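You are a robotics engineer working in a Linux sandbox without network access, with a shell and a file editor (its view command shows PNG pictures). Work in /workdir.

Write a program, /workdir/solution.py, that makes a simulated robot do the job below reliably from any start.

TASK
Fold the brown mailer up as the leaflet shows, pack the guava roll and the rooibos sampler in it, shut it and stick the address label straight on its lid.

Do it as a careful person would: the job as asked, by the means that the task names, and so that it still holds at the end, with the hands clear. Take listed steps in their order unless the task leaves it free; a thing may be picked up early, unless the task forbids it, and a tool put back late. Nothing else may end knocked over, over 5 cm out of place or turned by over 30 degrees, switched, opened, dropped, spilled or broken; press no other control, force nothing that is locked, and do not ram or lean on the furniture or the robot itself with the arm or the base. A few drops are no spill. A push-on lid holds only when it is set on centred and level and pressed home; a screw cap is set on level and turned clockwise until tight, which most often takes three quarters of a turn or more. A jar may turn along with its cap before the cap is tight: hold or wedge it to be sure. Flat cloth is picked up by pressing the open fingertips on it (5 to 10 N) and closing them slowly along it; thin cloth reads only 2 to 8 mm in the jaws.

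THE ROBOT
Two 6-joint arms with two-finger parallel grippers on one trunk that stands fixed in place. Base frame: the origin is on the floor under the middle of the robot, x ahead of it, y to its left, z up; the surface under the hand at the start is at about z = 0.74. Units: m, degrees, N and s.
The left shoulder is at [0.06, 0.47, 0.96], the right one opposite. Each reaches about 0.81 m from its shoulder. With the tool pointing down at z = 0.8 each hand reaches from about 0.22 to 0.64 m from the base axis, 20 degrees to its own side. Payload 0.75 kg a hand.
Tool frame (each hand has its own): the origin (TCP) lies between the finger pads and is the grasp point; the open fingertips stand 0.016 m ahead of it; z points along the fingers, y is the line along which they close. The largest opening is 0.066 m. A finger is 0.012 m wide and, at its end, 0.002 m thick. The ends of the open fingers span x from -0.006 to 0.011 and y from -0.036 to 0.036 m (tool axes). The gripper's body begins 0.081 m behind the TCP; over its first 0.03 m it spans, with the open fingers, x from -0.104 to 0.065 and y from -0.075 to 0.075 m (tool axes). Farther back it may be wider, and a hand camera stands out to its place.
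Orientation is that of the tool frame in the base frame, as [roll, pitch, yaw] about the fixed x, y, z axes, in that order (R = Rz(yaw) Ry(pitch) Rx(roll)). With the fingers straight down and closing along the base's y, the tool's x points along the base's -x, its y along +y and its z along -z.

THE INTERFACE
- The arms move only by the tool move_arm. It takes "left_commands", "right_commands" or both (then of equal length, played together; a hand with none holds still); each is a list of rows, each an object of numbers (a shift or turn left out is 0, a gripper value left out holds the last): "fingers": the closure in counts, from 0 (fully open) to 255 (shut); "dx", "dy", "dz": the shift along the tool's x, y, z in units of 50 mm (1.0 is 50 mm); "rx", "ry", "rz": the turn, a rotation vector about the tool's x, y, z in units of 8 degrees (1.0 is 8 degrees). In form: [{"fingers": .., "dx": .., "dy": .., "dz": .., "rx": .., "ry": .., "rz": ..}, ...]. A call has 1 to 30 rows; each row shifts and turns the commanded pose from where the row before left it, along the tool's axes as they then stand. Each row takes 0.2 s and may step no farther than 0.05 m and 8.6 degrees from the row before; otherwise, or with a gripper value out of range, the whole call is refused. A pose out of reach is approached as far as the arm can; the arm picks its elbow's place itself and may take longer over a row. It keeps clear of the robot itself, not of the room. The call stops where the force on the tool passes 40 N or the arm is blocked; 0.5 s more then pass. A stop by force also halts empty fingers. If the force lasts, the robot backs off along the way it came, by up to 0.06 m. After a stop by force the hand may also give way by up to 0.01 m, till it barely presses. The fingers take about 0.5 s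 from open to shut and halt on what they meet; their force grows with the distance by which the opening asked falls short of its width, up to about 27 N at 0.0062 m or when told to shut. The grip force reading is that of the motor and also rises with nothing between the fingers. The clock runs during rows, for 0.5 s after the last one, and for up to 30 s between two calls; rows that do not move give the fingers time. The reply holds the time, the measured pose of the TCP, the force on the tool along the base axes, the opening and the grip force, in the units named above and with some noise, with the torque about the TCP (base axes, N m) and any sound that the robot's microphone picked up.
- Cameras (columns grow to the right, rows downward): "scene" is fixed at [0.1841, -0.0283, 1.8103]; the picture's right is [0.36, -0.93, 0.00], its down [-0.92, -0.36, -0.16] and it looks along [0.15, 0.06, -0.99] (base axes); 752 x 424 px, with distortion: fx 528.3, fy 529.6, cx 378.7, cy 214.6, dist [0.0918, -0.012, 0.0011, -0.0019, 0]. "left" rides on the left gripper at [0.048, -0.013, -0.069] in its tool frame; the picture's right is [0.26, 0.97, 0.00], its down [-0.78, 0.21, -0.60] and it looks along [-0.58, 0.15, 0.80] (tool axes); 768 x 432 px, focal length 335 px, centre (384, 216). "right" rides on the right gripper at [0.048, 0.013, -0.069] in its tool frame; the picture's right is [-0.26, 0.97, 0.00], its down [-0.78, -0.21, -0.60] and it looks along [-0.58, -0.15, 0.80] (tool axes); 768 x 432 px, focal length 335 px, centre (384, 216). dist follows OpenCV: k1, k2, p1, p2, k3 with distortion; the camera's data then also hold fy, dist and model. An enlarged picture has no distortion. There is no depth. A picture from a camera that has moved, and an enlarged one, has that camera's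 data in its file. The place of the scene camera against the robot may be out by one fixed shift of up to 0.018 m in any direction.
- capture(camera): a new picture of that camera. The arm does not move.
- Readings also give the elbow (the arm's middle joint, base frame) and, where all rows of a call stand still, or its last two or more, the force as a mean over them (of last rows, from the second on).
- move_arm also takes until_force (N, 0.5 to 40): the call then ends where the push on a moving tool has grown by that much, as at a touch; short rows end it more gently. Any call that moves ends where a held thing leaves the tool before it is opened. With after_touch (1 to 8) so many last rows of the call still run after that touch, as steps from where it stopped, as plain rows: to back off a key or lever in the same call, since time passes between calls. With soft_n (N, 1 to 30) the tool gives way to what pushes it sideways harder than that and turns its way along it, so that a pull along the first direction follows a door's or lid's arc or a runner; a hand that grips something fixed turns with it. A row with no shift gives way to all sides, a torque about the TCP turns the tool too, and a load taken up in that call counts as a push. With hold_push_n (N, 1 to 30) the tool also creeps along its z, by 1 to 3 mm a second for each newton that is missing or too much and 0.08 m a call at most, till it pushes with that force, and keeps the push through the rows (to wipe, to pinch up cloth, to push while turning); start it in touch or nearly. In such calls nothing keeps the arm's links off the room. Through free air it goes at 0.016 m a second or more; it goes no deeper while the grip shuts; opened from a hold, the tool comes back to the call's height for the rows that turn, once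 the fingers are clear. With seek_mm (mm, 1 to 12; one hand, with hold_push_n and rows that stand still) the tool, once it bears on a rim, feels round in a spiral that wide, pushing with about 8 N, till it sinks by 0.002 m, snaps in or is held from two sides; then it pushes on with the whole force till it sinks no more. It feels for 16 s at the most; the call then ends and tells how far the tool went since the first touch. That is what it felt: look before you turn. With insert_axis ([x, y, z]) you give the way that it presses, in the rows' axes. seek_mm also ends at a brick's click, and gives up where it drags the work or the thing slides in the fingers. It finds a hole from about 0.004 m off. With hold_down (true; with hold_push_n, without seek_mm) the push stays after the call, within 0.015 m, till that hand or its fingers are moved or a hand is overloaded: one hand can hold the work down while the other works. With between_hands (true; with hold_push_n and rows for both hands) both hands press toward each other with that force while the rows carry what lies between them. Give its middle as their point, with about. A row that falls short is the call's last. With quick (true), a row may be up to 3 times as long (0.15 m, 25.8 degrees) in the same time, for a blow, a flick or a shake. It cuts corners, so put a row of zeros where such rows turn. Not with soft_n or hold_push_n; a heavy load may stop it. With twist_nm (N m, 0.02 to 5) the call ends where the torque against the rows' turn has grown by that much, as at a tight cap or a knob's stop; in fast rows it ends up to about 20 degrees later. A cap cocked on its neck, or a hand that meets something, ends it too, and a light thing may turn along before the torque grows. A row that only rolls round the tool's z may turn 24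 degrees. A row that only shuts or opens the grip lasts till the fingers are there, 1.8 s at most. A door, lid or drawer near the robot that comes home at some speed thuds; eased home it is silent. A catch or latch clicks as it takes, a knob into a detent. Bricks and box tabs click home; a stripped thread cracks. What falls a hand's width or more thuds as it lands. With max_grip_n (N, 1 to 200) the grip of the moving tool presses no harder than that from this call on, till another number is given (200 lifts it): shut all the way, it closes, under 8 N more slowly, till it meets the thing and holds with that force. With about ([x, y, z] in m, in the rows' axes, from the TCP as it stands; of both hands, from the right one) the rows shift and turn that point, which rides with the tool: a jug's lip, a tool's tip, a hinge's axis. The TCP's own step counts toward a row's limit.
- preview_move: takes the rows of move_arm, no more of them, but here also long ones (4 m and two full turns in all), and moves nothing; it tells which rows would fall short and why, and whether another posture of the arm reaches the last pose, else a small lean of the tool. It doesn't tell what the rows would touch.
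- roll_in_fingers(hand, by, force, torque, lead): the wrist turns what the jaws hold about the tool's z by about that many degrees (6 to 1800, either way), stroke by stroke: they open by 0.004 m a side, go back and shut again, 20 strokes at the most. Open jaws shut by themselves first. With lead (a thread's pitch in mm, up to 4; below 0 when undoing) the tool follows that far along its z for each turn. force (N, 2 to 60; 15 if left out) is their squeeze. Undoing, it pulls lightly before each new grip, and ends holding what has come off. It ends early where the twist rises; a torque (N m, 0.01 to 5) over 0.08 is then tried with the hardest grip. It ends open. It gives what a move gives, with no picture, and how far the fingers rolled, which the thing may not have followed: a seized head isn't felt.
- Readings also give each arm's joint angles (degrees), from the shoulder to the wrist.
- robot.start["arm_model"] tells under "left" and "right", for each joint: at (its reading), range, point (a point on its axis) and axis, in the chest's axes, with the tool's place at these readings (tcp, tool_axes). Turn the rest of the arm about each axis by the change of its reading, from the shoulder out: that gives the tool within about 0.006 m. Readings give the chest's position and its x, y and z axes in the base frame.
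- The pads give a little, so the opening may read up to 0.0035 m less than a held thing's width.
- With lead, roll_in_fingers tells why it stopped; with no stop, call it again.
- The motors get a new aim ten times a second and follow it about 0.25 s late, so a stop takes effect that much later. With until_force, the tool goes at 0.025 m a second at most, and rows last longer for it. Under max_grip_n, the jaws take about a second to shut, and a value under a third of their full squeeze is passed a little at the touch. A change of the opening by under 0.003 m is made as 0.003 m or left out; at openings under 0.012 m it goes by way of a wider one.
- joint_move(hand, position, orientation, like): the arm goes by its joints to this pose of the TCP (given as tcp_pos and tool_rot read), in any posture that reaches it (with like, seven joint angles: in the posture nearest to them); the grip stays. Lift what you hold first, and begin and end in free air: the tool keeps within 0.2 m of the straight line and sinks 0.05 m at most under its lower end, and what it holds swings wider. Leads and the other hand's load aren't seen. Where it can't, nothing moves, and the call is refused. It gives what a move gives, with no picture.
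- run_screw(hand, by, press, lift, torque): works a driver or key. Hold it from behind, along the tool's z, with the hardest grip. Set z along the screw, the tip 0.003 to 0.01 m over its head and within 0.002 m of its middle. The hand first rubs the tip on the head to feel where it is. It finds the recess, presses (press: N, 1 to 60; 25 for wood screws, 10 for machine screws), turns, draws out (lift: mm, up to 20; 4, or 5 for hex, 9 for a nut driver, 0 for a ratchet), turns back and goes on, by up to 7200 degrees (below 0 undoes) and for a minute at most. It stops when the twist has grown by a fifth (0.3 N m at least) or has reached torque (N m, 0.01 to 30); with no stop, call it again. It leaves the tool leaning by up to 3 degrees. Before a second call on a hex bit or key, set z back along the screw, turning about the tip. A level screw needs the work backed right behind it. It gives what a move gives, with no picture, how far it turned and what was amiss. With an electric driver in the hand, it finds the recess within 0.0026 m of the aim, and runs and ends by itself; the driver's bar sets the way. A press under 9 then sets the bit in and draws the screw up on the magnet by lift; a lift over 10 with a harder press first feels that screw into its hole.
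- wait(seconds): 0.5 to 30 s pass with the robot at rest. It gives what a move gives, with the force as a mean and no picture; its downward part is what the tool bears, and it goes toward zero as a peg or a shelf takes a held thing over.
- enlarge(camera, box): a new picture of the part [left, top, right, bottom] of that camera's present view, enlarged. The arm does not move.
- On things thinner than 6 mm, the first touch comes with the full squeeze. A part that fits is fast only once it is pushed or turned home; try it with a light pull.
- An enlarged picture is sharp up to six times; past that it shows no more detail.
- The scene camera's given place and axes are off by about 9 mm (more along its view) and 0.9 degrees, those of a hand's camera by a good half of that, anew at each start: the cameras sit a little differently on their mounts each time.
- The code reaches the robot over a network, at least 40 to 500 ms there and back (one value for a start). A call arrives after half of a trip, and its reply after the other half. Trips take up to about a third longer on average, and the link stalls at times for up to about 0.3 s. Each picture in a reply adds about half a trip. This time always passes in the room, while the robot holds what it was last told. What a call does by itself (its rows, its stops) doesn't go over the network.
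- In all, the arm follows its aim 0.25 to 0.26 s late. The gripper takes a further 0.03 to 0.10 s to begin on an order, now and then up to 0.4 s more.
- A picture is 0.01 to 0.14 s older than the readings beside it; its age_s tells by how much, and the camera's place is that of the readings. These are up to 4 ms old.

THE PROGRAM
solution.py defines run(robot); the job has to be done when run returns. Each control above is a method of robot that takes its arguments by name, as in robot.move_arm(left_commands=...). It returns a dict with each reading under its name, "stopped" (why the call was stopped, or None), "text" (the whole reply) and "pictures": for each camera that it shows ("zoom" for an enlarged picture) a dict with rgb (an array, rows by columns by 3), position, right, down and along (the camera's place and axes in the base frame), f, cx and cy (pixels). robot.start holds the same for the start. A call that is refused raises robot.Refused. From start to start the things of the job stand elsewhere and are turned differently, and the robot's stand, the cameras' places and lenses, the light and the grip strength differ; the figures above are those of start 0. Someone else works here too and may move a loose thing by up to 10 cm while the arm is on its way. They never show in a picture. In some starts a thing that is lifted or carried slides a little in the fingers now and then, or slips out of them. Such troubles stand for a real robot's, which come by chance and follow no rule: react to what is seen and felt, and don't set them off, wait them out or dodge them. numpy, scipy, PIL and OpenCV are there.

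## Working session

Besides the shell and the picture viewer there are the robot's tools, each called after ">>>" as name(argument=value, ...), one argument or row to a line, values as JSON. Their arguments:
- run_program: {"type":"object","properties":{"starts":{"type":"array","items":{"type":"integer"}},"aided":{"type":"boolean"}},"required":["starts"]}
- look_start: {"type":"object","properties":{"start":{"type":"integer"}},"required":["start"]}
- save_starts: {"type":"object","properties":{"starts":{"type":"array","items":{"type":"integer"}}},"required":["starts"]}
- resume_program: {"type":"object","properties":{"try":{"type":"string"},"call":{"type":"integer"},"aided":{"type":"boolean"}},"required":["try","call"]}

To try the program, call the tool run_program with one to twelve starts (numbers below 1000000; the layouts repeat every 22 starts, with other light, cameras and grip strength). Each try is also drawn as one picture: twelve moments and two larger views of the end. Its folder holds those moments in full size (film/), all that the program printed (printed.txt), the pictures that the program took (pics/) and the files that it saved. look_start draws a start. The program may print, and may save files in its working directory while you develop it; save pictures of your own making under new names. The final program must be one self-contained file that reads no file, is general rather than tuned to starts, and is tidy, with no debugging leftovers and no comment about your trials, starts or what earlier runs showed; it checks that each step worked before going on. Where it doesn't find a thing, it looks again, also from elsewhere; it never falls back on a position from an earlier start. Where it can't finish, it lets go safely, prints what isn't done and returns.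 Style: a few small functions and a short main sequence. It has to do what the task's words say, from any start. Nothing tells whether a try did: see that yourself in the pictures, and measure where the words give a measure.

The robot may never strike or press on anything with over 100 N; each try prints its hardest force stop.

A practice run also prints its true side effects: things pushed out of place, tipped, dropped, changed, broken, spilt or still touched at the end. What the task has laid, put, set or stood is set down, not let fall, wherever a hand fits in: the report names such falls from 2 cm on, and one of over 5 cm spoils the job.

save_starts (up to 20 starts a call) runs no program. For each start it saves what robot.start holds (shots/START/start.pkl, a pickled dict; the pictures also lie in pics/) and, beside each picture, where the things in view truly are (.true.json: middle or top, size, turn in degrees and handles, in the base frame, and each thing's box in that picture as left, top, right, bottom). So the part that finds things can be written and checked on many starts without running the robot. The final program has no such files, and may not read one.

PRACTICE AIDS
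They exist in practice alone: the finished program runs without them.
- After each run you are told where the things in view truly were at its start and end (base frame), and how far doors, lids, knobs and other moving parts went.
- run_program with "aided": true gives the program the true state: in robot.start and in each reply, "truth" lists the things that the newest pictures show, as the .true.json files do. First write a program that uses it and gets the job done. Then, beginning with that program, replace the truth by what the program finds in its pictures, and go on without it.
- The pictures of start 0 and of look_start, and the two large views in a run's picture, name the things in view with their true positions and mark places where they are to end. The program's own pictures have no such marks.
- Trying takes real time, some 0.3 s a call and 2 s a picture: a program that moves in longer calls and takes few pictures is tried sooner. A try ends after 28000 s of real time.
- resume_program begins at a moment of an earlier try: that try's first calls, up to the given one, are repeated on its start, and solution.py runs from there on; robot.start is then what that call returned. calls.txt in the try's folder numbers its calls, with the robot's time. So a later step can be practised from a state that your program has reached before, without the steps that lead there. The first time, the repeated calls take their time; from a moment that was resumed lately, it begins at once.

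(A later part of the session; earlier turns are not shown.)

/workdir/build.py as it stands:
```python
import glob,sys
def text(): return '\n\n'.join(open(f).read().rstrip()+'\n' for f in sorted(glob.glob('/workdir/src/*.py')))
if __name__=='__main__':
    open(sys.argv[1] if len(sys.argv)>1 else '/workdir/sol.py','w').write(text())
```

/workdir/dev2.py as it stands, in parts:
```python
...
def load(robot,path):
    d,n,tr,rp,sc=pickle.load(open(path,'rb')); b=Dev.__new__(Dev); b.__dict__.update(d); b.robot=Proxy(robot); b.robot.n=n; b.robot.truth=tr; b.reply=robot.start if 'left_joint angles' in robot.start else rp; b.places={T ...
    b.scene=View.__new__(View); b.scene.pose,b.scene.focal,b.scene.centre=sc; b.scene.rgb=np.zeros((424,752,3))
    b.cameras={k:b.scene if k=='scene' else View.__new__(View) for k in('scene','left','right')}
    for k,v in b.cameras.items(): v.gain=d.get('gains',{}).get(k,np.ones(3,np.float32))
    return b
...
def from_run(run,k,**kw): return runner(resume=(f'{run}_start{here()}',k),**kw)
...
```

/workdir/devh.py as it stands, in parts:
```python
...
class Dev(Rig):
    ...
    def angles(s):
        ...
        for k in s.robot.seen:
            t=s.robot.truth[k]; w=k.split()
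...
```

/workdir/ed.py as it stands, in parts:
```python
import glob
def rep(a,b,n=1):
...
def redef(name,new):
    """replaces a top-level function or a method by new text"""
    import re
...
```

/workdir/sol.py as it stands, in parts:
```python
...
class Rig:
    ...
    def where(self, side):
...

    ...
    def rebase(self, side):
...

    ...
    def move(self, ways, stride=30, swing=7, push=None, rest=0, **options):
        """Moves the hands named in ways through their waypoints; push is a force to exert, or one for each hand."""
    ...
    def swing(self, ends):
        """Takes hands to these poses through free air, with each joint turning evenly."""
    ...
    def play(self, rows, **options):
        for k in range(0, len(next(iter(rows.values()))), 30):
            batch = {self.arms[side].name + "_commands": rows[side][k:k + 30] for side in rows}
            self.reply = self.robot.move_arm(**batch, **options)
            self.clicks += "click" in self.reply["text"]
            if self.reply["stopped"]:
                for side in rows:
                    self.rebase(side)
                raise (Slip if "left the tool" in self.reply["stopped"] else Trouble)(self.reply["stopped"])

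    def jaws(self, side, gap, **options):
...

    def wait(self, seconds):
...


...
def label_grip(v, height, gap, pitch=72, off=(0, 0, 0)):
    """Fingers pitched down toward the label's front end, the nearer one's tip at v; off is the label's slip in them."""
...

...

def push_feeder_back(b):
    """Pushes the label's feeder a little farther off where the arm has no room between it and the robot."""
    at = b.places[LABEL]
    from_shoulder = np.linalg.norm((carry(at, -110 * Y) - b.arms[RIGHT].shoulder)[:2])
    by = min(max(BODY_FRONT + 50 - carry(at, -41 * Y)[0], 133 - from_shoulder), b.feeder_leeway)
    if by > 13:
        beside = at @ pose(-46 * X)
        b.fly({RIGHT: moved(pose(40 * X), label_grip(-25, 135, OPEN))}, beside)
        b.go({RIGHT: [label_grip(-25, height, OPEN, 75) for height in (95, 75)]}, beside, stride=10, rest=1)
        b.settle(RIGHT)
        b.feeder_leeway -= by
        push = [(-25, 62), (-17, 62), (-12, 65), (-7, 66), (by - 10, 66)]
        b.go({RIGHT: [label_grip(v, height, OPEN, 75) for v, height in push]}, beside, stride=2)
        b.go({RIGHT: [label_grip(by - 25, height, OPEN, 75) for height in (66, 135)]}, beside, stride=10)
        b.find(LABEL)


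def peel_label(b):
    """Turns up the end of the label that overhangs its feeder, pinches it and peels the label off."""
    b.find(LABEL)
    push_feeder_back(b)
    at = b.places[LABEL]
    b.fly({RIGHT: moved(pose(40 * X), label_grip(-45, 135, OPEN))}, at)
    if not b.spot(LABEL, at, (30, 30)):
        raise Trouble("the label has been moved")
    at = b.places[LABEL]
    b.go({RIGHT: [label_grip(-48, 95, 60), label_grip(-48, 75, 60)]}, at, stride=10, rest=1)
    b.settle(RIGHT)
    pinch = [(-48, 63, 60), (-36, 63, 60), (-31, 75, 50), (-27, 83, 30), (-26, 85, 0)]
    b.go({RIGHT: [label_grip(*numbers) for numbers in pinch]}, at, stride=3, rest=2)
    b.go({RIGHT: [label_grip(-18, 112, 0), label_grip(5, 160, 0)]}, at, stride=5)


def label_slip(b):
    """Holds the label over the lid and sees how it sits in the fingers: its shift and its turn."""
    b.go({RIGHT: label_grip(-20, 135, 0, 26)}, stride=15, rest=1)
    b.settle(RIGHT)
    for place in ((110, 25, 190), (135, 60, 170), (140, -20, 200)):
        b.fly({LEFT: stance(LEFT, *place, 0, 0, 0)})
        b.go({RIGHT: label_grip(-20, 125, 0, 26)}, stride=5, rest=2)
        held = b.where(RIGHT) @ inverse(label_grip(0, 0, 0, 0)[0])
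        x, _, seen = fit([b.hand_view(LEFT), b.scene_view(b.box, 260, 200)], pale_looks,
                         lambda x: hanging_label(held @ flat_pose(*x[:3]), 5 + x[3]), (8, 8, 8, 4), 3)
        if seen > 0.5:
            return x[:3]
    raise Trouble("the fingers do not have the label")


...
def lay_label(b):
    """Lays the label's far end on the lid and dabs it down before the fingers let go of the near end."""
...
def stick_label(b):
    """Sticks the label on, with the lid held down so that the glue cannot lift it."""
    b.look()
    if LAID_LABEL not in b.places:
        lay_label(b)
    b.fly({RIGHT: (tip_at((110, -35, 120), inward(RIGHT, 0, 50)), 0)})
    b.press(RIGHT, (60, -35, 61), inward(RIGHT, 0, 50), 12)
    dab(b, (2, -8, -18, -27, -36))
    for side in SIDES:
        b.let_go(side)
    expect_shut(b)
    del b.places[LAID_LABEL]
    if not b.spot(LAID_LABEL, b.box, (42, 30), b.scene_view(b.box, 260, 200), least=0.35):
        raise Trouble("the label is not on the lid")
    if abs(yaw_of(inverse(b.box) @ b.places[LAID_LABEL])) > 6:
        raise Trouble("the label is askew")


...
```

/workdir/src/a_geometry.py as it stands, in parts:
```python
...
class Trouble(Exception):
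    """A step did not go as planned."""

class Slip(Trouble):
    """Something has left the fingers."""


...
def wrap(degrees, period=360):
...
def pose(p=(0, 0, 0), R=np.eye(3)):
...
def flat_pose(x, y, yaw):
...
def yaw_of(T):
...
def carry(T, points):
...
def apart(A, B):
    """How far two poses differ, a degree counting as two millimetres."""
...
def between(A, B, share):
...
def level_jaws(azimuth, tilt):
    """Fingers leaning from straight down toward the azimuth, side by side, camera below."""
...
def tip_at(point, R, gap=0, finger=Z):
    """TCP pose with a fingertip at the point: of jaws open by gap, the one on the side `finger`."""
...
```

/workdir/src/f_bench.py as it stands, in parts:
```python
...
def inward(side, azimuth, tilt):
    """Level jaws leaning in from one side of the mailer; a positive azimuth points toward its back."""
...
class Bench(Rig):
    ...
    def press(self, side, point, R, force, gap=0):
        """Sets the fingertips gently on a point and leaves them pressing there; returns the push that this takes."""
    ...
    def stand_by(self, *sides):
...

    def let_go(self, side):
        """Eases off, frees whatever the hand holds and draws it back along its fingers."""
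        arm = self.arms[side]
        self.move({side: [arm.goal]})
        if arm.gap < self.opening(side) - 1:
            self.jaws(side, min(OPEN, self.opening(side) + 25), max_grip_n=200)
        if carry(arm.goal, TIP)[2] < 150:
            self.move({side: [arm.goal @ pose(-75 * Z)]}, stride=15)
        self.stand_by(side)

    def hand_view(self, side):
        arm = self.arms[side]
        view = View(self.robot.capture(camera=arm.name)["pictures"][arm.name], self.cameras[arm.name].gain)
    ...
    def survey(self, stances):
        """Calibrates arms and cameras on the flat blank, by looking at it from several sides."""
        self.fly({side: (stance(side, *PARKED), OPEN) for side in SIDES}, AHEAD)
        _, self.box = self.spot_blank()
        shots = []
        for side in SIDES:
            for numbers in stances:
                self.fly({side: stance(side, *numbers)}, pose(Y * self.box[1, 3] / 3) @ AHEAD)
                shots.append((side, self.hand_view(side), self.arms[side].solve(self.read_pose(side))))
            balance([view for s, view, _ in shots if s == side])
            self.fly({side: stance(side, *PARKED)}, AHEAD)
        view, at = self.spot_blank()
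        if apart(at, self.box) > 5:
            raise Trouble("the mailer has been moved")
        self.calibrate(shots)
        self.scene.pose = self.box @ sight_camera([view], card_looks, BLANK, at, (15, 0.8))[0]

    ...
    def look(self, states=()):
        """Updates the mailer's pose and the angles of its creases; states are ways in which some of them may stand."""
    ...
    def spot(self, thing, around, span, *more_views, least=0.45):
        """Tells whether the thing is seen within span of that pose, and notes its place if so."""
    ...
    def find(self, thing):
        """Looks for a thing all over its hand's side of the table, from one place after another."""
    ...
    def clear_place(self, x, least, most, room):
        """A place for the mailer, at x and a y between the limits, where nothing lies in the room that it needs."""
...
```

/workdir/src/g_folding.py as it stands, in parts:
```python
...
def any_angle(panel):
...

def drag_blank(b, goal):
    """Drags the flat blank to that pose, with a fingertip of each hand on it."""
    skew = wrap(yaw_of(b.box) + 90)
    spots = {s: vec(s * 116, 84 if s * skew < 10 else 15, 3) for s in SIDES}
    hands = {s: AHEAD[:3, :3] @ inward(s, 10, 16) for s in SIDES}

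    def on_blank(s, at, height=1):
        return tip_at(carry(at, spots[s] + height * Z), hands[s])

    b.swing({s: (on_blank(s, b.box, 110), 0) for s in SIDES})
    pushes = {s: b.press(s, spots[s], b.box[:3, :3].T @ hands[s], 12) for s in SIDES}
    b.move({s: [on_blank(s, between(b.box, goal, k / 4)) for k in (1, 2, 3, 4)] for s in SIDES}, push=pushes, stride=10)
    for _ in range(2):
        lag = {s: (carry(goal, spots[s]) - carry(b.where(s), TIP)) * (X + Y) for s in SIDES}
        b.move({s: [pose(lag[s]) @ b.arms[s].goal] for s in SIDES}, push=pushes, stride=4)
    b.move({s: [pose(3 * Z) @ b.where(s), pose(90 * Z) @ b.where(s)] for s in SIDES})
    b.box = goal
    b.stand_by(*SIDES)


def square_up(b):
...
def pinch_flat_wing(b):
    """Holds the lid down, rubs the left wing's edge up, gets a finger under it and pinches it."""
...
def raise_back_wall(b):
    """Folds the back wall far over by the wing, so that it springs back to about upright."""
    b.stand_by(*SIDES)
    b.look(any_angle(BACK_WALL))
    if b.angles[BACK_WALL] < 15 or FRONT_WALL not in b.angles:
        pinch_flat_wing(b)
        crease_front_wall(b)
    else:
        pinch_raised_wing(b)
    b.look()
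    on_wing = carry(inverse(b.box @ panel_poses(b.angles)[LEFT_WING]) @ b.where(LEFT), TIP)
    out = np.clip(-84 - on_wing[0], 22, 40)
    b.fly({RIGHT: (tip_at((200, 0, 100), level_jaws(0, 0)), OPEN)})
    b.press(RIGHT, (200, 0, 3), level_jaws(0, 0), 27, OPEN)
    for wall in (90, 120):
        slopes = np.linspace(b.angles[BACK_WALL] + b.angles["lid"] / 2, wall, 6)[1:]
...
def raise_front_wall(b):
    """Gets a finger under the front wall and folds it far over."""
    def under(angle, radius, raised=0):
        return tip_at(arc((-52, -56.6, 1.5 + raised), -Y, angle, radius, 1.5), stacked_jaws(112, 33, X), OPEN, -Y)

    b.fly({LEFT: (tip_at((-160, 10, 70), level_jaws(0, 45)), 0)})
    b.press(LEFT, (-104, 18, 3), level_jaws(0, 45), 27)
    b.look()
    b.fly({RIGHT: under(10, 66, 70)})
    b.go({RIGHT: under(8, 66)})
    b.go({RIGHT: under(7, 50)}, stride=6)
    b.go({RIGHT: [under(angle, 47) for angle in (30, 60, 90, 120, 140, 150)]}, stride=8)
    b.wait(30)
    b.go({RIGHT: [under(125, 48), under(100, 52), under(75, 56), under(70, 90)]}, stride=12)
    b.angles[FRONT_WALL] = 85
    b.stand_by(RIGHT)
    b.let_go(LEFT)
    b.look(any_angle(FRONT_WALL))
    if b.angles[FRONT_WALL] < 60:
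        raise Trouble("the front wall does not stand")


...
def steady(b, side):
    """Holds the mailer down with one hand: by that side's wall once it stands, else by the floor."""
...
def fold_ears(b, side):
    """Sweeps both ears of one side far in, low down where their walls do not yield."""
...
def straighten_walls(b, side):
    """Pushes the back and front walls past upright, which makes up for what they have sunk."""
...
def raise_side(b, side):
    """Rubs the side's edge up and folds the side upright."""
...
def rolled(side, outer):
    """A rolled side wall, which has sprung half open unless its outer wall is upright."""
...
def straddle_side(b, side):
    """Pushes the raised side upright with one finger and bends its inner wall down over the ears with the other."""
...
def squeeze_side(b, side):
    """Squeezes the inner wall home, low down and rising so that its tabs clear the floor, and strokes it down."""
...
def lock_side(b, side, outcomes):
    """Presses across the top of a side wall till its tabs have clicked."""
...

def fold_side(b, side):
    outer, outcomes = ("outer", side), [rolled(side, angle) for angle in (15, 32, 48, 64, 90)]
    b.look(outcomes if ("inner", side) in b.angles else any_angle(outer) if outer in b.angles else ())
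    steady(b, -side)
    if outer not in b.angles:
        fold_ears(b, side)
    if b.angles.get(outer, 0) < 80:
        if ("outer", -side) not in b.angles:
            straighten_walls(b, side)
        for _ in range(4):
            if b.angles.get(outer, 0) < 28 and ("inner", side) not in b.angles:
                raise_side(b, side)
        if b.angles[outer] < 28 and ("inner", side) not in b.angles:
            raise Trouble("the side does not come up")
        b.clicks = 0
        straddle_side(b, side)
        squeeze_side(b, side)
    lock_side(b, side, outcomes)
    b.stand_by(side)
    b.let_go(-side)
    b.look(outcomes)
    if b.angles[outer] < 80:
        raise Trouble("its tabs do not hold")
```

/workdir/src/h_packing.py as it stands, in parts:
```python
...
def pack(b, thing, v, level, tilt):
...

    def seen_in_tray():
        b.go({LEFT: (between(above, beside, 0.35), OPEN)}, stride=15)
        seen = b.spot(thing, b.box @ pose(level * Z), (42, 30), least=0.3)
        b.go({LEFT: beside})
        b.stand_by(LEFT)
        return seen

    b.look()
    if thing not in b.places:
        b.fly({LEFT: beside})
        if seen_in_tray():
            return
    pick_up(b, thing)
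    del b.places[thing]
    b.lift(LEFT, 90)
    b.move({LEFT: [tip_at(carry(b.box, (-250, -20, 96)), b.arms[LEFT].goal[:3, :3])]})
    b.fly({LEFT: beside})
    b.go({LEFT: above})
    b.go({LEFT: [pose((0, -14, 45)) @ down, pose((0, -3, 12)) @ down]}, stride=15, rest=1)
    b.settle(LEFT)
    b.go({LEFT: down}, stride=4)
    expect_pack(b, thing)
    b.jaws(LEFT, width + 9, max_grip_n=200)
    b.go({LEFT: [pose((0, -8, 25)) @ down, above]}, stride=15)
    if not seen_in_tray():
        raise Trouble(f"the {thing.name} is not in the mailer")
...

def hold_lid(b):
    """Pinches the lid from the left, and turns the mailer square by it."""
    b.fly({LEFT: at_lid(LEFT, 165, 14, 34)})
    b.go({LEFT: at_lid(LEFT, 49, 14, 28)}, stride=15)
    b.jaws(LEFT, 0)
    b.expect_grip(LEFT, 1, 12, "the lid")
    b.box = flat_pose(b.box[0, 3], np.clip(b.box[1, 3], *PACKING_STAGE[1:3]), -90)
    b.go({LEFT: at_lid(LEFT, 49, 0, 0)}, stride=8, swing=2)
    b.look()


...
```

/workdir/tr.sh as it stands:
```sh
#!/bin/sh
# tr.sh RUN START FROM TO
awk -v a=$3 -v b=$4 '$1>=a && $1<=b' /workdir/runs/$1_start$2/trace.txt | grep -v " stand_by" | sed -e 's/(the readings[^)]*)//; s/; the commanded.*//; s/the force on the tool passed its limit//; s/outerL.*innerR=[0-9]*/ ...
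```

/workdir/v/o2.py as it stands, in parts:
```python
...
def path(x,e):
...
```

```bash
cd /workdir && ./tr.sh 082 264 395 430 150 | cut -c1-150; python - <<'E'
import pickle,sys,glob,os
sys.path.insert(0,'/workdir')
import dev2
for n in sorted(int(os.path.basename(f)[:-4]) for f in glob.glob('runs/082_start264/ck/*.pkl')):
    if 310<n<428 and n%3==0:
        d,_,tr,rp,sc=pickle.load(open(f'runs/082_start264/ck/{n}.pkl','rb')); print(n,rp['right_tcp_pos'],rp['right_wrist_force'])
E
./tr.sh 082 269 571 592 210 | cut -c1-210
```

```text
396 squeez:1252 L(-91,-9,12)e(-1,-1,-1)F(11,11,-2)g8.5 B(-2,2,2,-0) 
398 guide:772 L(-91,-7,11)e(-1,1,5)F(4,3,10)g8.7 B(-1,2,1,-0) 
400 guide:772 L(-91,-9,5)e(-1,-1,-1)F(-3,-3,13)g8.7 B(-2,2,1,-0) LWT=80 LiW=100 bW=87 fW=87  >>heard: click, click
402 squeez:1258 L(-91,-9,5)e(-0,-0,-0)F(-11,-12,7)g8.7 B(-2,2,1,-0) 
404 squeez:1259 L(-92,-9,3)e(-2,-1,-2)F(-3,-4,2)g30.4 B(1,2,1,-0) 
406 squeez:1261 L(-93,-11,89)e(-2,-2,-0)F(-1,-2,-8)g30.4 B(1,2,1,-0) 
408 lock_s:1267 L(-88,-9,107)e(-0,-1,0)F(9,9,-4)g0.0 B(1,2,1,-0) 
411 lock_s:1269 LOOK [ 0.3 -2.2  0.4] 0.97 wallb=87 lid=0 wingL=15 wallf=87 outerL=90 innerL=95 | LG=15 LWT=80 LbE=90 LfE=90 LiW=99 LoW=90 bW=88 fW=88
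413 press:784 L(-88,-6,74)e(-0,2,3)F(-2,-3,4)g0.0 B(-0,2,1,-1) 
415 press:786 L(-89,-7,64)e(-1,1,1)F(2,3,5)g0.0 B(-0,2,1,-1) 
417 press:792 L(-89,-8,63)e(-1,0,-0)F(4,5,13)g0.0 B(-0,2,2,-1) 
419 press:792 L(-89,-8,62)e(-1,0,-1)F(6,7,20)g0.0 B(-0,2,2,-1) LWT=83 LiW=96 
421 lock_s:1273 L(-88,-10,108)e(-0,-2,-0)F(-2,-1,-8)g0.0 B(-3,-0,1,0) LWT=87 LiW=92 
425 let_go:823 R(49,-8,16)e(-8,4,12)F(1,-0,-6)g0.0 B(-3,-0,1,0) 
427 let_go:827 R(64,-7,113)e(-11,9,37)F(-13,9,-3)g0.0 B(-3,-0,1,0) 
315 [0.3968, -0.0444, 0.7604] [6.1, 6.6, 11.0]
324 [0.3968, -0.0446, 0.7603] [7.4, 8.8, 18.8]
333 [0.3968, -0.0446, 0.7602] [7.0, 8.2, 19.3]
336 [0.3967, -0.0447, 0.7602] [6.6, 7.7, 18.7]
342 [0.3966, -0.0447, 0.7603] [1.5, 1.6, 19.0]
348 [0.3966, -0.0451, 0.7602] [1.9, 1.1, 20.3]
354 [0.3966, -0.0451, 0.7601] [1.8, 1.0, 19.8]
360 [0.3962, -0.0461, 0.7599] [0.6, 1.4, 21.2]
372 [0.3961, -0.046, 0.76] [0.5, 1.9, 20.6]
378 [0.3961, -0.0461, 0.7599] [2.6, 1.2, 22.1]
384 [0.396, -0.0461, 0.76] [2.1, 2.2, 20.8]
390 [0.3962, -0.046, 0.7604] [-1.4, -2.0, -1.6]
402 [0.3961, -0.046, 0.7608] [-1.3, -0.9, -0.9]
408 [0.3961, -0.046, 0.7608] [-1.0, -1.6, -0.6]
411 [0.3961, -0.046, 0.7608] [-1.0, -1.6, -0.6]
417 [0.3961, -0.046, 0.7608] [-2.0, -1.7, -1.2]
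423 [0.3961, -0.046, 0.7608] [-1.4, -0.5, -0.5]
573 lock_s:1269 LOOK [3.  1.9 0.1] 0.92 wallb=88 lid=1 wingL=14 wallf=89  | LWT=89 LbE=90 LfE=90 LiW=92 LoW=90 RWT=81 RfE=90 RiW=98 RoW=90 fW=89
575 press:784 R(88,-8,85)e(-0,0,14)F(-4,2,4)g0.0 B(-3,-2,1,0)  SHORT right hand would fall short: row 3 (row 3: the arm would meet the other arm; short by 0.01 m and 0.0 degrees; no clear posture reaches the la
577 press:786 R(88,-7,85)e(-0,1,22)F(-4,3,5)g0.0 B(-3,-2,1,0)  SHORT right hand would fall short: row 1 (row 1: the arm would meet the other arm; short by 0.013 m and 1.0 degrees; no clear posture reaches the l
579 press:792 R(89,-7,83)e(1,1,20)F(-4,2,4)g0.0 B(-3,-2,1,0)  SHORT right hand would fall short: row 1 (row 1: the arm would meet the other arm; short by 0.015 m and 2.0 degrees; no clear posture reaches the la
581 press:792 R(89,-7,83)e(1,1,20)F(-4,2,5)g0.0 B(-3,-2,1,0)  SHORT right hand would fall short: row 1 (row 1: the arm would meet the other arm; short by 0.018 m and 2.0 degrees; another posture of the arm reac
583 press:792 R(89,-7,83)e(1,1,20)F(-4,3,5)g0.0 B(-3,-2,1,0)  SHORT right hand would fall short: row 1 (row 1: the arm would meet the other arm; short by 0.018 m and 2.0 degrees; another posture of the arm reac
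585 press:792 R(89,-7,83)e(1,1,20)F(-3,2,4)g0.0 B(-3,-2,1,0)  SHORT right hand would fall short: row 1 (row 1: the arm would meet the other arm; short by 0.018 m and 2.0 degrees; another posture of the arm reac
587 press:792 R(89,-7,83)e(1,1,20)F(-4,2,4)g0.0 B(-3,-2,1,0)  SHORT right hand would fall short: row 1 (row 1: the arm would meet the other arm; short by 0.018 m and 2.0 degrees; another posture of the arm reac
589 lock_s:1273 R(73,6,216)e(-15,14,108)F(2,-1,-6)g0.0 B(-3,-2,1,0) 
```

```bash
cd /workdir && for d in runs/082_* runs/077_*; do echo -n "$(basename $d) "; grep -E "heard|^[0-9]+ !!" $d/trace.txt | sed -E 's/^([0-9]+) ([a-z_]+):[0-9]+ ([LR]).*heard:? (.*)/\3.\2(\4)/; s/^[0-9]+ !! Trying to (.{18}).*/!\1/' | tr '\n' ' ' | sed 's/click/c/g' | cut -c1-200; echo; done | grep .
```

```text
082_start264 L.guide(c, c) R.guide(c, c) 
082_start265 !find the other thi L.guide(c, c) R.guide(c, c) 
082_start269 L.guide(c, c) R.guide(c, c) !fold the flap and  !fold the flap and  
082_start270 L.press(c, c) R.press(c, c) 
082_start272 !find the mailer: t !find the mailer: t !find the mailer: t !find the mailer: t 
082_start275 L.guide(c, c) R.guide(c, c) 
082_start276 !lay the mailer squ L.guide(c, c) R.guide(c, c STOP stopped in row 3 (right hand): the held thing left the tool; the commanded pose is now the measured one) !fold the flap and  !fold the flap and  !sh
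082_start277 L.guide(c, c) R.guide(c, c) 
082_start278 L.guide(c, c) R.guide(c, c) !stick the label on !stick the label on !stick the label on !stick the label on 
082_start281 !raise the back wal !raise the back wal !raise the back wal !raise the back wal 
082_start282 L.guide(c, c) R.guide(c, c STOP stopped in row 3 (right hand): the held thing left the tool; the commanded pose is now the measured one) !fold the flap and  !stick the label on !stick the label on !st
082_start283 L.guide(c, c) R.guide(c, c) !stick the label on 
077_start236 L.guide(c, c) R.guide(c, c) !stick the label on !stick the label on !stick the label on !stick the label on 
077_start237 L.guide(c, c) R.guide(c, c) 
077_start238 L.press(c, c) R.guide(c, c) 
077_start240 L.press(c, c) R.guide(c, c) !pack the guava rol 
077_start241 L.guide(c, c) R.guide(c, c) !fold the flap and  !fold the flap and  
077_start242 L.guide(c, c) R.guide(c, c) 
077_start243 L.guide(c, c) R.guide(c, c) !pack the rooibos s !stick the label on !stick the label on !stick the label on !stick the label on 
077_start244 L.guide(c, c) R.guide(c, c) !stick the label on !stick the label on !stick the label on !stick the label on 
077_start245 L.guide(c, c) R.guide(c, c) !fold the flap and  
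077_start246 L.guide(c, c) R.guide(c, c) 
077_start247 !find the other thi L.guide(c, c) R.guide(c, c) !pack the guava rol !pack the guava rol !pack the guava rol !pack the guava rol 
077_start248 L.guide(c, c) !fold the right sid !fold the right sid !fold the right sid !fold the right sid 
```

```bash
cd /workdir && cp -r src old/src_before086 && python - <<'E'
from ed import *
rep('''                for side in rows:
                    self.rebase(side)
                raise (Slip if "left the tool" in self.reply["stopped"] else Trouble)(self.reply["stopped"])''',
'''                for side in SIDES:
                    self.rebase(side)
                raise (Slip if "left the tool" in self.reply["stopped"] else Stop)(self.reply["stopped"])''')
rep('''class Slip(Trouble):
    """Something has left the fingers."""''','''class Stop(Trouble):
    """The robot has broken off a move."""


class Slip(Stop):
    """Something has left the fingers."""''')
redef('guide','''
    def guide(self, ways, frame=None, despite=Slip, **options):
        """Like go, but takes the way up again after a stop, as when jaws astride something lose touch with it."""
        for ends in zip(*ways.values()):
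            for _ in range(3):
                with suppress(despite):
                    self.go(dict(zip(ways, ends)), frame, **options)
                    break
''')
redef('let_go','''
    def let_go(self, side):
        """Eases off, frees whatever the hand holds and draws it back along its fingers, the farther the flatter."""
        arm, opening = self.arms[side], self.opening(side)
        holding = arm.gap < opening - 1
        self.move({side: [(arm.goal, max(arm.gap, opening - 6))]})
        if holding:
            self.jaws(side, min(OPEN, opening + 25), max_grip_n=200)
        if carry(arm.goal, TIP)[2] < 150:
            self.move({side: [arm.goal @ pose(-(130 + 55 * arm.goal[2, 2]) * Z)]}, stride=15)
        self.stand_by(side)
''')
redef('fold_side','''
def roll_side(b, side):
    """Folds the ears in, and the side up and over them, while the other hand holds the mailer."""
    outer = ("outer", side)

    def lies_flat():
        return b.angles.get(outer, 0) < 28 and ("inner", side) not in b.angles

    steady(b, -side)
    if outer not in b.angles:
        fold_ears(b, side)
    if ("outer", -side) not in b.angles:
        straighten_walls(b, side)
    for _ in range(4):
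        if lies_flat():
            raise_side(b, side)
    if lies_flat():
        raise Trouble("the side does not come up")
    b.clicks = 0
    straddle_side(b, side)
    squeeze_side(b, side)
    b.stand_by(side)
    b.let_go(-side)


def fold_side(b, side):
    outer, outcomes = ("outer", side), [rolled(side, angle) for angle in (15, 32, 48, 64, 90)]
    b.look(outcomes if ("inner", side) in b.angles else any_angle(outer) if outer in b.angles else ())
    if b.angles.get(outer, 0) < 80:
        roll_side(b, side)
    lock_side(b, side, outcomes)
    b.stand_by(side)
    b.look(outcomes)
    if b.angles[outer] < 80 or not b.clicks:
        raise Trouble("its tabs do not hold")
''')
redef('drag_blank','''
def drag(b, goal, spots, lean):
    """Drags the mailer to that pose, with a fingertip of each hand on its spot."""
    hands = {s: AHEAD[:3, :3] @ inward(s, 10, lean) for s in SIDES}

    def on_spot(s, at, height=1):
        return tip_at(carry(at, spots[s] + height * Z), hands[s])

    b.swing({s: (on_spot(s, b.box, 110), 0) for s in SIDES})
    pushes = {s: b.press(s, spots[s], b.box[:3, :3].T @ hands[s], 12) for s in SIDES}
    b.move({s: [on_spot(s, between(b.box, goal, k / 4)) for k in (1, 2, 3, 4)] for s in SIDES}, push=pushes, stride=10)
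    for _ in range(2):
        lag = {s: (carry(goal, spots[s]) - carry(b.where(s), TIP)) * (X + Y) for s in SIDES}
        b.move({s: [pose(lag[s]) @ b.arms[s].goal] for s in SIDES}, push=pushes, stride=4)
    b.move({s: [pose(3 * Z) @ b.where(s), pose(90 * Z) @ b.where(s)] for s in SIDES})
    b.box = goal
    b.stand_by(*SIDES)
''')
rep('''        drag_blank(b, goal)
''','''        skew = wrap(yaw_of(b.box) + 90)
        drag(b, goal, {s: vec(s * 116, 84 if s * skew < 10 else 15, 3) for s in SIDES}, 16)
''')
rep('''    if b.angles[BACK_WALL] < 15 or FRONT_WALL not in b.angles:
        pinch_flat_wing(b)''','''    if b.angles[BACK_WALL] < 15 or FRONT_WALL not in b.angles:
        if apart(b.box, b.clear_place(*FLAT_STAGE)) > 45:
            square_up(b)
        pinch_flat_wing(b)''')
rep('''    b.fly({LEFT: (tip_at((-160, 10, 70), level_jaws(0, 45)), 0)})''','''    b.look(any_angle(FRONT_WALL))
    b.fly({LEFT: (tip_at((-160, 10, 70), level_jaws(0, 45)), 0)})''')
rep('''def hold_lid(b):''','''def square_place(b):
    """The nearest place for the mailer at which both hands can work on its lid."""
    x, least, most, _ = PACKING_STAGE
    return flat_pose(x, np.clip(b.box[1, 3], least, most), -90)


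def hold_lid(b):''')
rep('''    b.box = flat_pose(b.box[0, 3], np.clip(b.box[1, 3], *PACKING_STAGE[1:3]), -90)
''','''    b.box = square_place(b)
''')
rep('''    b.look()
    hold_lid(b)''','''    b.angles.update({("wing", s): min(b.angles.get(("wing", s), 0), 102) for s in SIDES})
    b.look()
    hold_lid(b)''')
rep('''    b.look()
    if thing not in b.places:
        b.fly({LEFT: beside})''','''    if thing not in b.places:
        b.look()
        b.fly({LEFT: beside})''')
rep('''b.arms[LEFT].goal[:3, :3])]})
    b.fly({LEFT: beside})''','''b.arms[LEFT].goal[:3, :3])]})
    b.look()
    b.fly({LEFT: beside})''')
rep('''    b.find(LABEL)
    push_feeder_back(b)
''','''    push_feeder_back(b)
''')
rep('''    b.go({RIGHT: [label_grip(*numbers) for numbers in pinch]}, at, stride=3, rest=2)
    b.go({RIGHT: [label_grip(-18, 112, 0), label_grip(5, 160, 0)]}, at, stride=5)''','''    b.guide({RIGHT: [label_grip(*numbers) for numbers in pinch]}, at, Stop, stride=3)
    b.wait(0.5)
    b.guide({RIGHT: [label_grip(-18, 112, 0), label_grip(5, 160, 0)]}, at, Stop, stride=5)''')
rep('''    peel_label(b)
    off = label_slip(b)''','''    take_label(b)
    off = label_slip(b)''')
rep('''def label_slip(b):''','''def take_label(b):
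    """Peels the label off; where it has already left its feeder, it clings to a finger and is pinched again."""
    try:
        b.find(LABEL)
    except Trouble:
        b.jaws(RIGHT, 0)
        b.fly({RIGHT: label_grip(5, 160, 0)}, b.places[LABEL])
    else:
        peel_label(b)


def label_slip(b):''')
rep('''    if LAID_LABEL not in b.places:
        lay_label(b)''','''    if apart(b.box, square_place(b)) > 28:
        drag(b, square_place(b), {s: vec(s * 70, 0, 61) for s in SIDES}, 40)
        b.look()
    if LAID_LABEL not in b.places:
        lay_label(b)''')
E
grep -h "## 14" runs/082_*/trace.txt runs/077_*/trace.txt; grep -h "## 4" runs/082_*/trace.txt | cut -d' ' -f8- | tr '\n' ' '; grep -h "## 3" runs/082_*/trace.txt | cut -d' ' -f8-| tr '\n' ' '
```

```text
791 ## 14 stick the label on t=1034 box (412,46,-90)
787 ## 14 stick the label on t=1127 box (400,18,-91)
897 ## 14 stick the label on t=1004 box (359,50,-90)
799 ## 14 stick the label on t=1008 box (408,16,-90)
864 ## 14 stick the label on t=1075 box (406,7,-90)
999 ## 14 stick the label on t=1162 box (333,62,-94)
857 ## 14 stick the label on t=1038 box (401,24,-91)
884 ## 14 stick the label on t=994 box (404,19,-91)
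828 ## 14 stick the label on t=966 box (298,75,-90)
762 ## 14 stick the label on t=1006 box (402,26,-91)
729 ## 14 stick the label on t=856 box (402,22,-87)
810 ## 14 stick the label on t=1034 box (405,-2,-90)
766 ## 14 stick the label on t=1255 box (399,3,-88)
797 ## 14 stick the label on t=982 box (398,20,-91)
896 ## 14 stick the label on t=1075 box (353,53,-92)
786 ## 14 stick the label on t=1011 box (405,42,-91)
824 ## 14 stick the label on t=1092 box (401,8,-91)
807 ## 14 stick the label on t=934 box (413,21,-90)
817 ## 14 stick the label on t=966 box (364,46,-90)
759 ## 14 stick the label on t=885 box (405,72,-90)
t=202 box (317,10,-85) t=254 box (321,-38,-91) t=201 box (317,-67,-93) t=194 box (320,10,-92) t=250 box (323,-20,-91) t=278 box (318,-32,-93) t=219 box (310,3,-93) t=252 box (324,-24,-91) t=214 box (320,-7,-94) t=208 box (313,-61,-95) t=197 box (316,-0,-87) box (316,10,-85) box (319,-37,-91) box (317,-67,-93) box (320,12,-92) box (323,-21,-92) box (318,-33,-93) box (310,3,-92) box (323,-25,-91) box (321,-7,-94) box (312,-60,-95) box (315,1,-87) 
```

```bash
cd /workdir && cat > solution.py <<'E'
import sys; sys.path.insert(0,'/workdir')
from dev2 import *
run=from_run('082',14)
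E
python -c "import dev2"
```

```text
(no output)
```

>>> resume_program(
  try="082_start278",
  call=884,
  aided=true,
)

```text
start 278: the program ran to its end; ended at 1103 s after 135 calls; force stops 2, the hardest at 40 N; side effects: none; picture: runs/086_start278/film.png
truly, at the start (base frame, m): brown mailer middle [0.355, -0.089, 0.741], turned -128.0 degrees; guava roll middle [0.528, 0.188, 0.748], turned 79.0 degrees; brown mailer inside top [0.358, -0.092, 0.743], turned -128.0 degrees; rooibos sampler middle [0.403, 0.193, 0.749], turned -127.0 degrees; address label middle [0.418, -0.438, 0.815], turned -86.0 degrees; brown mailer left front ear middle [0.359, 0.054, 0.741], turned to -0.0 degrees (shut 90.0, open 0.0); brown mailer left outer wall middle [0.431, 0.008, 0.741], turned to -0.0 degrees (shut 90.0, open 0.0); brown mailer left wall top middle [0.451, 0.034, 0.741], turned to 0.0 degrees (shut 90.0, open 0.0); brown mailer left inner wall middle [0.471, 0.059, 0.741], turned to 0.0 degrees (shut 90.0, open 0.0); brown mailer front wall middle [0.288, -0.036, 0.741], turned to 0.0 degrees (shut 90.0, open 0.0); brown mailer right outer wall middle [0.279, -0.186, 0.741], turned to -0.0 degrees (shut 90.0, open 0.0); brown mailer right wall top middle [0.259, -0.212, 0.741], turned to 0.0 degrees (shut 90.0, open 0.0); brown mailer right back ear middle [0.351, -0.232, 0.741], turned to 0.0 degrees (shut 90.0, open 0.0); brown mailer right front ear middle [0.218, -0.127, 0.741], turned to -0.0 degrees (shut 90.0, open 0.0); brown mailer right inner wall middle [0.239, -0.237, 0.741], turned to 0.0 degrees (shut 90.0, open 0.0); brown mailer back wall middle [0.423, -0.142, 0.741], turned to -0.0 degrees (shut 90.0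, open 0.0)
truly, at the end (base frame, m): brown mailer middle [0.341, -0.185, 0.741], turned -121.0 degrees; rooibos sampler middle [0.311, -0.175, 0.769], turned 59.0 degrees; address label middle [0.356, -0.194, 0.841], turned -121.0 degrees; brown mailer lid middle [0.355, -0.194, 0.839], turned to 45.5 degrees (shut 90.0, open 0.0); brown mailer tuck flap middle [0.305, -0.164, 0.86], turned to 85.0 degrees (shut 90.0, open 0.0); brown mailer right lid wing middle [0.303, -0.252, 0.824], turned to 103.1 degrees (shut 90.0, open 0.0); brown mailer back wall middle [0.39, -0.214, 0.771], turned to 90.3 degrees (shut 90.0, open 0.0); brown mailer left lid wing middle [0.382, -0.119, 0.824], turned to 103.0 degrees (shut 90.0, open 0.0); brown mailer right wall top middle [0.295, -0.263, 0.801], turned to 90.0 degrees (shut 90.0, open 0.0); brown mailer right inner wall middle [0.297, -0.259, 0.772], turned to 89.3 degrees (shut 90.0, open 0.0); brown mailer left wall top middle [0.387, -0.107, 0.801], turned to 83.2 degrees (shut 90.0, open 0.0); brown mailer right outer wall middle [0.293, -0.266, 0.771], turned to 89.5 degrees (shut 90.0, open 0.0); brown mailer front wall middle [0.292, -0.156, 0.771], turned to 89.4 degrees (shut 90.0, open 0.0); brown mailer left inner wall middle [0.385, -0.111, 0.772], turned to 96.1 degrees (shut 90.0, open 0.0); brown mailer left outer wall middle [0.389, -0.105, 0.771], turned to 89.6 degrees (shut 90.0, open 0.0); white plug middle [0.355, 0.423, 0.746], turned 174.0 degrees
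truly, parts that move: brown mailer left front ear turns from 90 (shut) to 0 (open) degrees: -0 at the start, -10.1 to 153.7 on the way, 89.5 at the end; brown mailer left outer wall turns from 90 (shut) to 0 (open) degrees: -0 at the start, -0 to 90.6 on the way, 89.6 at the end; brown mailer left wall top turns from 90 (shut) to 0 (open) degrees: 0 at the start, 0 to 91.5 on the way, 83.2 at the end; brown mailer left inner wall turns from 90 (shut) to 0 (open) degrees: 0 at the start, 0 to 110.7 on the way, 96.1 at the end; brown mailer front wall turns from 90 (shut) to 0 (open) degrees: 0 at the start, 0 to 141.2 on the way, 89.4 at the end; brown mailer right outer wall turns from 90 (shut) to 0 (open) degrees: -0 at the start, -0 to 90.5 on the way, 89.5 at the end; brown mailer right wall top turns from 90 (shut) to 0 (open) degrees: 0 at the start, -0.2 to 99.2 on the way, 90 at the end; brown mailer right back ear turns from 90 (shut) to 0 (open) degrees: 0 at the start, -10.7 to 156.2 on the way, 89.5 at the end
942 Trying to stick the label on: stopped in row 8 (right hand): the force on the tool passed its limit at 40 N (the readings are from after the stop); the commanded pose is now the measured one
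965 Trying to stick the label on: the mailer is not to be made out
984 Trying to stick the label on: the mailer is not to be made out
1003 Trying to stick the label on: the mailer is not to be made out
FAILED 14 stick the label on
```

```bash
cd /workdir; ./tr.sh 086 278 884 935 170 | cut -c1-170
```

```text
884 ## 14 stick the label on t=994 box (404,19,-91)
887 stick_:1672 LOOK [-0.8  0.7  0.1] 0.99 wallb=91 lid=86 wingL=103 wallf=89  flap=89 wingR=103 | LG=103 LWT=83 LbE=90 LfE=90 LiW=96 LoW=90 RG=103 RWT=90 RfE=90 RiW=89 R
889 find:927 R(420,-158,268)e(0,-0,-2)F(-4,7,4)g66.0 B(1,-1,1,-0) 
891 find:928 SPOT addre True (420,-435,-86) true (418,-438,75,-86,0)
893 peel_l:1610 R(491,10,144)e(-3,-2,-1)F(-1,1,5)g66.0 B(1,-1,1,-0) 
894 peel_l:1611 SPOT addre True (420,-436,-86) true (418,-438,75,-86,0)
896 peel_l:1614 R(453,1,84)e(-3,-2,-1)F(0,3,5)g60.0 B(1,-1,1,-0) 
898 guide:777 R(455,2,72)e(-1,-1,0)F(-1,3,6)g60.0 B(1,-1,1,-0) 
900 guide:777 R(454,14,71)e(-1,-1,-1)F(0,-11,1)g60.0 B(1,-1,1,-0) 
902 guide:777 R(454,15,82)e(-1,0,-0)F(-0,-3,-9)g49.5 B(1,-1,1,-0) 
904 guide:777 R(454,10,87)e(-1,-0,-0)F(-1,10,-6)g30.6 B(1,-1,1,-0) 
906 guide:777 R(456,-2,86)e(-1,1,1)F(-1,11,0)g0.0 B(1,-1,1,-0) 
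907 peel_l:1618 B(1,-1,1,-0) 
909 guide:777 R(455,4,111)e(-1,-1,-1)F(1,-1,-9)g0.0 B(1,-1,1,-0) 
911 guide:777 R(454,27,159)e(0,-1,-1)F(-1,-0,-8)g0.0 B(1,-1,1,-0) 
914 label_:1635 R(2,-20,132)e(2,-0,-3)F(16,-3,4)g0.0 B(1,-1,1,-0) 
916 label_:1638 L(-116,24,178)e(-6,-1,-12)F(-13,-13,-3)g66.0 B(1,-1,1,-0) 
918 label_:1639 R(-1,-20,124)e(-1,0,-1)F(13,-3,4)g0.0 B(1,-1,1,-0) 
920 SLIP [ 1.4 -3.5 -2.2] true (2,-9,116,-2,32)
922 lay_la:1659 R(-2,-16,67)e(-0,2,2)F(15,-4,6)g0.0 B(1,-1,1,-0) 
924 lay_la:1661 L(-42,31,106)e(-2,1,-4)F(3,4,4)g0.0 B(1,-1,1,-0) 
926 dab:1651 L(1,32,67)e(1,-2,-3)F(-12,-13,5)g0.0 B(1,-1,1,-0) Lid=86 Tuck=93 
928 dab:1652 L(2,32,66)e(2,-2,6)F(-2,-0,12)g0.0 B(1,-2,1,-0) 
930 dab:1651 L(2,19,71)e(2,-4,1)F(12,15,-5)g0.0 B(1,-2,2,-0) 
932 dab:1652 L(3,20,65)e(3,-3,5)F(-14,-14,14)g0.0 B(2,-1,2,-0) Lid=90 Tuck=90 
934 dab:1651 L(2,11,72)e(2,-1,2)F(12,15,-4)g0.0 B(1,-1,2,-0) 
```

```bash
cd /workdir && ./tr.sh 086 278 935 966 190 | cut -c1-190; echo; grep -h -A3 "lay_label:1611" runs/082_*/trace.txt | cut -c1-110 | grep -v "^--" | sed -E 's/g[0-9.]+ B/ B/'
```

```text
936 dab:1652 L(2,9,64)e(2,-3,4)F(-13,-12,14)g0.0 B(3,-1,1,-0) 
938 lay_la:1663 R(-0,-12,66)e(1,2,-6)F(-4,2,-11)g16.3 B(3,-1,1,-0) 
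940 guide:777 R(9,-24,66)e(11,14,-9)F(-20,16,-17)g16.3 B(12,-12,1,-1) 
942 guide:777 R(15,-38,68)e(0,0,0)F(-3,-0,0)g16.1 B(18,-26,1,-2)  STOP stopped in row 8 (right hand):  at 40 N 
942 !! Trying to stick the label on: stopped in row 8 (right hand):  at 40 N 
944 let_go:829 L(14,-3,65)e(-0,0,-0)F(1,1,4)g0.0 B(18,-26,1,-2) 
946 let_go:833 L(-38,9,136)e(-2,1,1)F(10,13,-4)g0.0 B(17,-26,1,-1) 
950 let_go:829 R(16,-39,68)e(2,-1,-0)F(0,1,-6)g16.1 B(19,-26,1,-2) 
952 let_go:833 R(27,-95,106)e(0,0,0)F(0,0,1)g16.1 B(33,-60,21,-5)t20 Lid=68 Tuck=103  STOP stopped in row 8 (right hand):  at 40 N  (hand on the robot's body)
954 let_go:829 L(-255,-25,159)e(-2,-1,-1)F(7,11,-1)g66.0 B(33,-60,21,-5)t20 
958 let_go:829 R(28,-95,106)e(1,0,0)F(-17,4,-8)g16.1 B(34,-60,21,-6)t20 
960 let_go:833 R(20,-192,148)e(0,-1,-4)F(0,2,-8)g16.1 B(30,-111,57,-6)t53 Lid=37 Tuck=107 
965 stick_:1672 LOOK [-206.3  -50.2   30.1] 0.39 wallb=91 lid=86 wingL=103 wallf=89  flap=89 wingR=103 | LG=103 LWT=83 LbE=90 Lid=46 RG=103 RWT=90 RbE=90 RiW=89 RoW=90 Tuck=85 bW=90
965 !! Trying to stick the label on: the mailer is not to be made out

833 lay_label:1611 R(1,-18,74)e(-0,4,-2)F(-3,0,-8) B(3,2,1,-0) 
835 guide:772 R(2,-44,77)e(1,1,-2)F(-18,5,-9) B(3,2,1,-0) 
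837 guide:772 R(3,-62,90)e(2,1,-4)F(-15,5,-8) B(3,2,1,-0) 
839 lay_label:1613 R(2,-64,161)e(1,-2,-4)F(2,0,-7) B(3,2,1,-0) 
843 lay_label:1611 R(-1,-17,75)e(1,4,0)F(3,-1,-6) B(-0,-1,1,0) 
845 guide:772 R(-1,-44,79)e(1,1,1)F(-17,4,-8) B(-0,-1,1,0) 
847 guide:772 R(0,-61,93)e(3,1,-0)F(-16,3,-8) B(-0,-1,1,0) 
849 lay_label:1613 R(1,-62,164)e(3,-0,0)F(3,0,-6) B(-0,-1,1,0) 
940 lay_label:1611 R(-3,-21,76)e(-2,3,-1)F(-16,2,-9) B(-1,-2,1,1) 
942 guide:772 R(-1,-40,76)e(-0,8,-5)F(-20,3,-8) B(-1,-2,1,1) 
944 guide:772 R(-1,-40,76)e(-0,25,-20)F(-18,4,-9) B(-1,-2,1,1)  SHORT right hand would fall short: row 4,
946 lay_label:1613 R(-1,-41,79)e(-0,24,-87)F(-19,3,-10) B(-1,-2,1,1) 
841 lay_label:1611 R(-3,-15,77)e(-2,1,4)F(-12,3,-8) B(2,-8,1,0) 
843 guide:772 R(-1,-41,78)e(0,-0,1)F(-16,5,-8) B(2,-8,1,0) 
845 guide:772 R(1,-57,92)e(2,1,1)F(-15,4,-7) B(2,-8,1,0) 
847 lay_label:1613 R(1,-58,162)e(2,0,0)F(3,0,-6) B(2,-8,1,0) 
906 lay_label:1611 R(1,-26,78)e(0,-1,1)F(1,-1,-6) B(3,6,1,0) 
908 guide:772 R(1,-49,82)e(-0,0,1)F(-15,3,-8) B(3,6,1,0) 
910 guide:772 R(1,-66,97)e(0,0,1)F(-16,3,-8) B(3,6,1,0) 
912 lay_label:1613 R(3,-68,166)e(3,-2,0)F(4,1,-6) B(3,6,1,0) 
1042 lay_label:1611 R(2,-17,115)e(2,7,39)F(0,1,-6) B(3,3,1,-0) 
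1044 guide:772 R(3,-41,121)e(4,7,41)F(-14,-0,-6) B(3,3,1,-0) 
1046 guide:772 R(4,-57,134)e(4,7,39)F(-14,1,-6) B(3,3,1,-0) 
1048 lay_label:1613 R(-0,-57,203)e(-0,7,38)F(1,0,-6) B(3,3,1,-0) 
912 lay_label:1611 R(-0,-23,76)e(-0,1,-0)F(-1,0,-6) B(3,3,1,-1) 
914 guide:772 R(1,-47,79)e(1,1,-2)F(-17,4,-9) B(3,3,1,-1) 
916 guide:772 R(2,-64,93)e(2,1,-2)F(-15,4,-8) B(3,3,1,-1) 
918 lay_label:1613 R(2,-65,163)e(1,-0,-2)F(4,1,-6) B(3,3,1,-1) 
871 lay_label:1611 R(1,-11,122)e(2,3,50)F(-3,-1,-6) B(2,1,1,0) 
873 guide:772 R(1,-37,128)e(2,1,52)F(-21,1,-6) B(2,1,1,0) 
875 guide:772 R(3,-54,139)e(4,1,48)F(-4,1,-7) B(2,1,1,0) 
877 lay_label:1613 R(0,-56,211)e(2,-1,50)F(0,1,-6) B(2,1,1,0) 
804 lay_label:1611 R(-2,-25,80)e(-2,1,3)F(0,1,-6) B(4,6,1,1) 
806 guide:772 R(1,-49,81)e(1,1,-0)F(-15,3,-8) B(4,6,1,1) 
808 guide:772 R(1,-67,96)e(1,0,-1)F(-15,2,-7) B(4,6,1,1) 
810 lay_label:1613 R(-0,-67,166)e(0,-0,-1)F(1,2,-5) B(4,6,1,1) 
```

```bash
cd /workdir; grep -h "SLIP" runs/07*/trace.txt runs/08*/trace.txt; grep -h "peel_l.*1577\|peel_label:1577" runs/082*/trace.txt | cut -c1-100
```

```text
837 SLIP [-0.6  1.5 -1.9] true (1,3,113,-2,32)
753 SLIP None true (2,-4,116,-2,32)
835 SLIP [-0.6  0.4  0.2] true (0,1,115,-1,32)
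790 SLIP [ 3.6  1.9 -0.1] true (1,-1,114,0,32)
821 SLIP [-0.3  4.7 -0. ] true (2,-1,110,0,32)
920 SLIP [-2.9  5.2  0. ] true (-3,2,115,-0,32)
810 SLIP [-2.1  6.3 -0.4] true (-5,5,112,-0,32)
861 SLIP None true (474,-139,75,-9,0)
832 SLIP [-1.6  3.1 -0.4] true (1,3,112,-0,32)
841 SLIP [ 0.7  6.9 -0.7] true (-0,5,115,-0,31)
783 SLIP [-1.6  5.5  0.4] true (-1,3,116,1,32)
815 SLIP [-1.   4.4  0.4] true (-4,3,113,-0,32)
825 SLIP [ 2.5  3.7 -0.8] true (4,-3,113,0,32)
922 SLIP [ 1.2  7.5 -0.4] true (-3,1,107,-0,32)
823 SLIP [ 1.1 -0.7  3.2] true (0,-12,117,2,32)
888 SLIP [-0.5  8.4 -0.1] true (1,9,110,0,32)
1024 SLIP [ 0.2  6.9 -0.7] true (-0,5,113,-0,32)
894 SLIP [-0.2  7.1  0. ] true (1,4,109,-1,32)
853 SLIP [ 1.2 -3.9  0.7] true (-1,-5,116,0,32)
786 SLIP [ 0.4  9.6 -0. ] true (0,12,112,-0,31)
920 SLIP [ 1.4 -3.5 -2.2] true (2,-9,116,-2,32)
805 peel_labe:1577 R(298,90,84)e(-1,1,-1)F(-7,15,-1)g0.2 B(3,3,1,-0) 
814 peel_labe:1577 R(469,-134,86)e(-1,0,1)F(-1,9,0)g0.0 B(-0,-1,1,0) 
911 peel_labe:1577 R(588,-88,87)e(0,4,2)F(4,12,2)g0.1 B(-1,-2,1,1) 
813 peel_labe:1577 R(354,-158,87)e(-0,2,2)F(-6,7,0)g0.1 B(1,-7,1,0) 
878 peel_labe:1577 R(379,-109,87)e(0,0,2)F(-5,9,1)g0.0 B(3,6,1,0) 
1013 peel_labe:1577 R(509,-35,85)e(1,-1,-0)F(-1,10,-0)g0.3 B(3,4,1,-0) 
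883 peel_labe:1577 R(423,-142,85)e(1,1,0)F(-5,10,0)g0.0 B(3,3,1,-1) 
898 peel_labe:1577 R(456,17,81)e(0,0,0)F(0,2,2)g42.8 B(2,-1,1,-0)  STOP stopped in row 14 (right han
842 peel_labe:1577 R(490,33,84)e(-0,1,-1)F(-3,10,0)g0.1 B(-1,0,1,0) 
776 peel_labe:1577 R(367,-18,90)e(-2,5,5)F(-4,13,-2)g0.1 B(3,6,1,1) 
```

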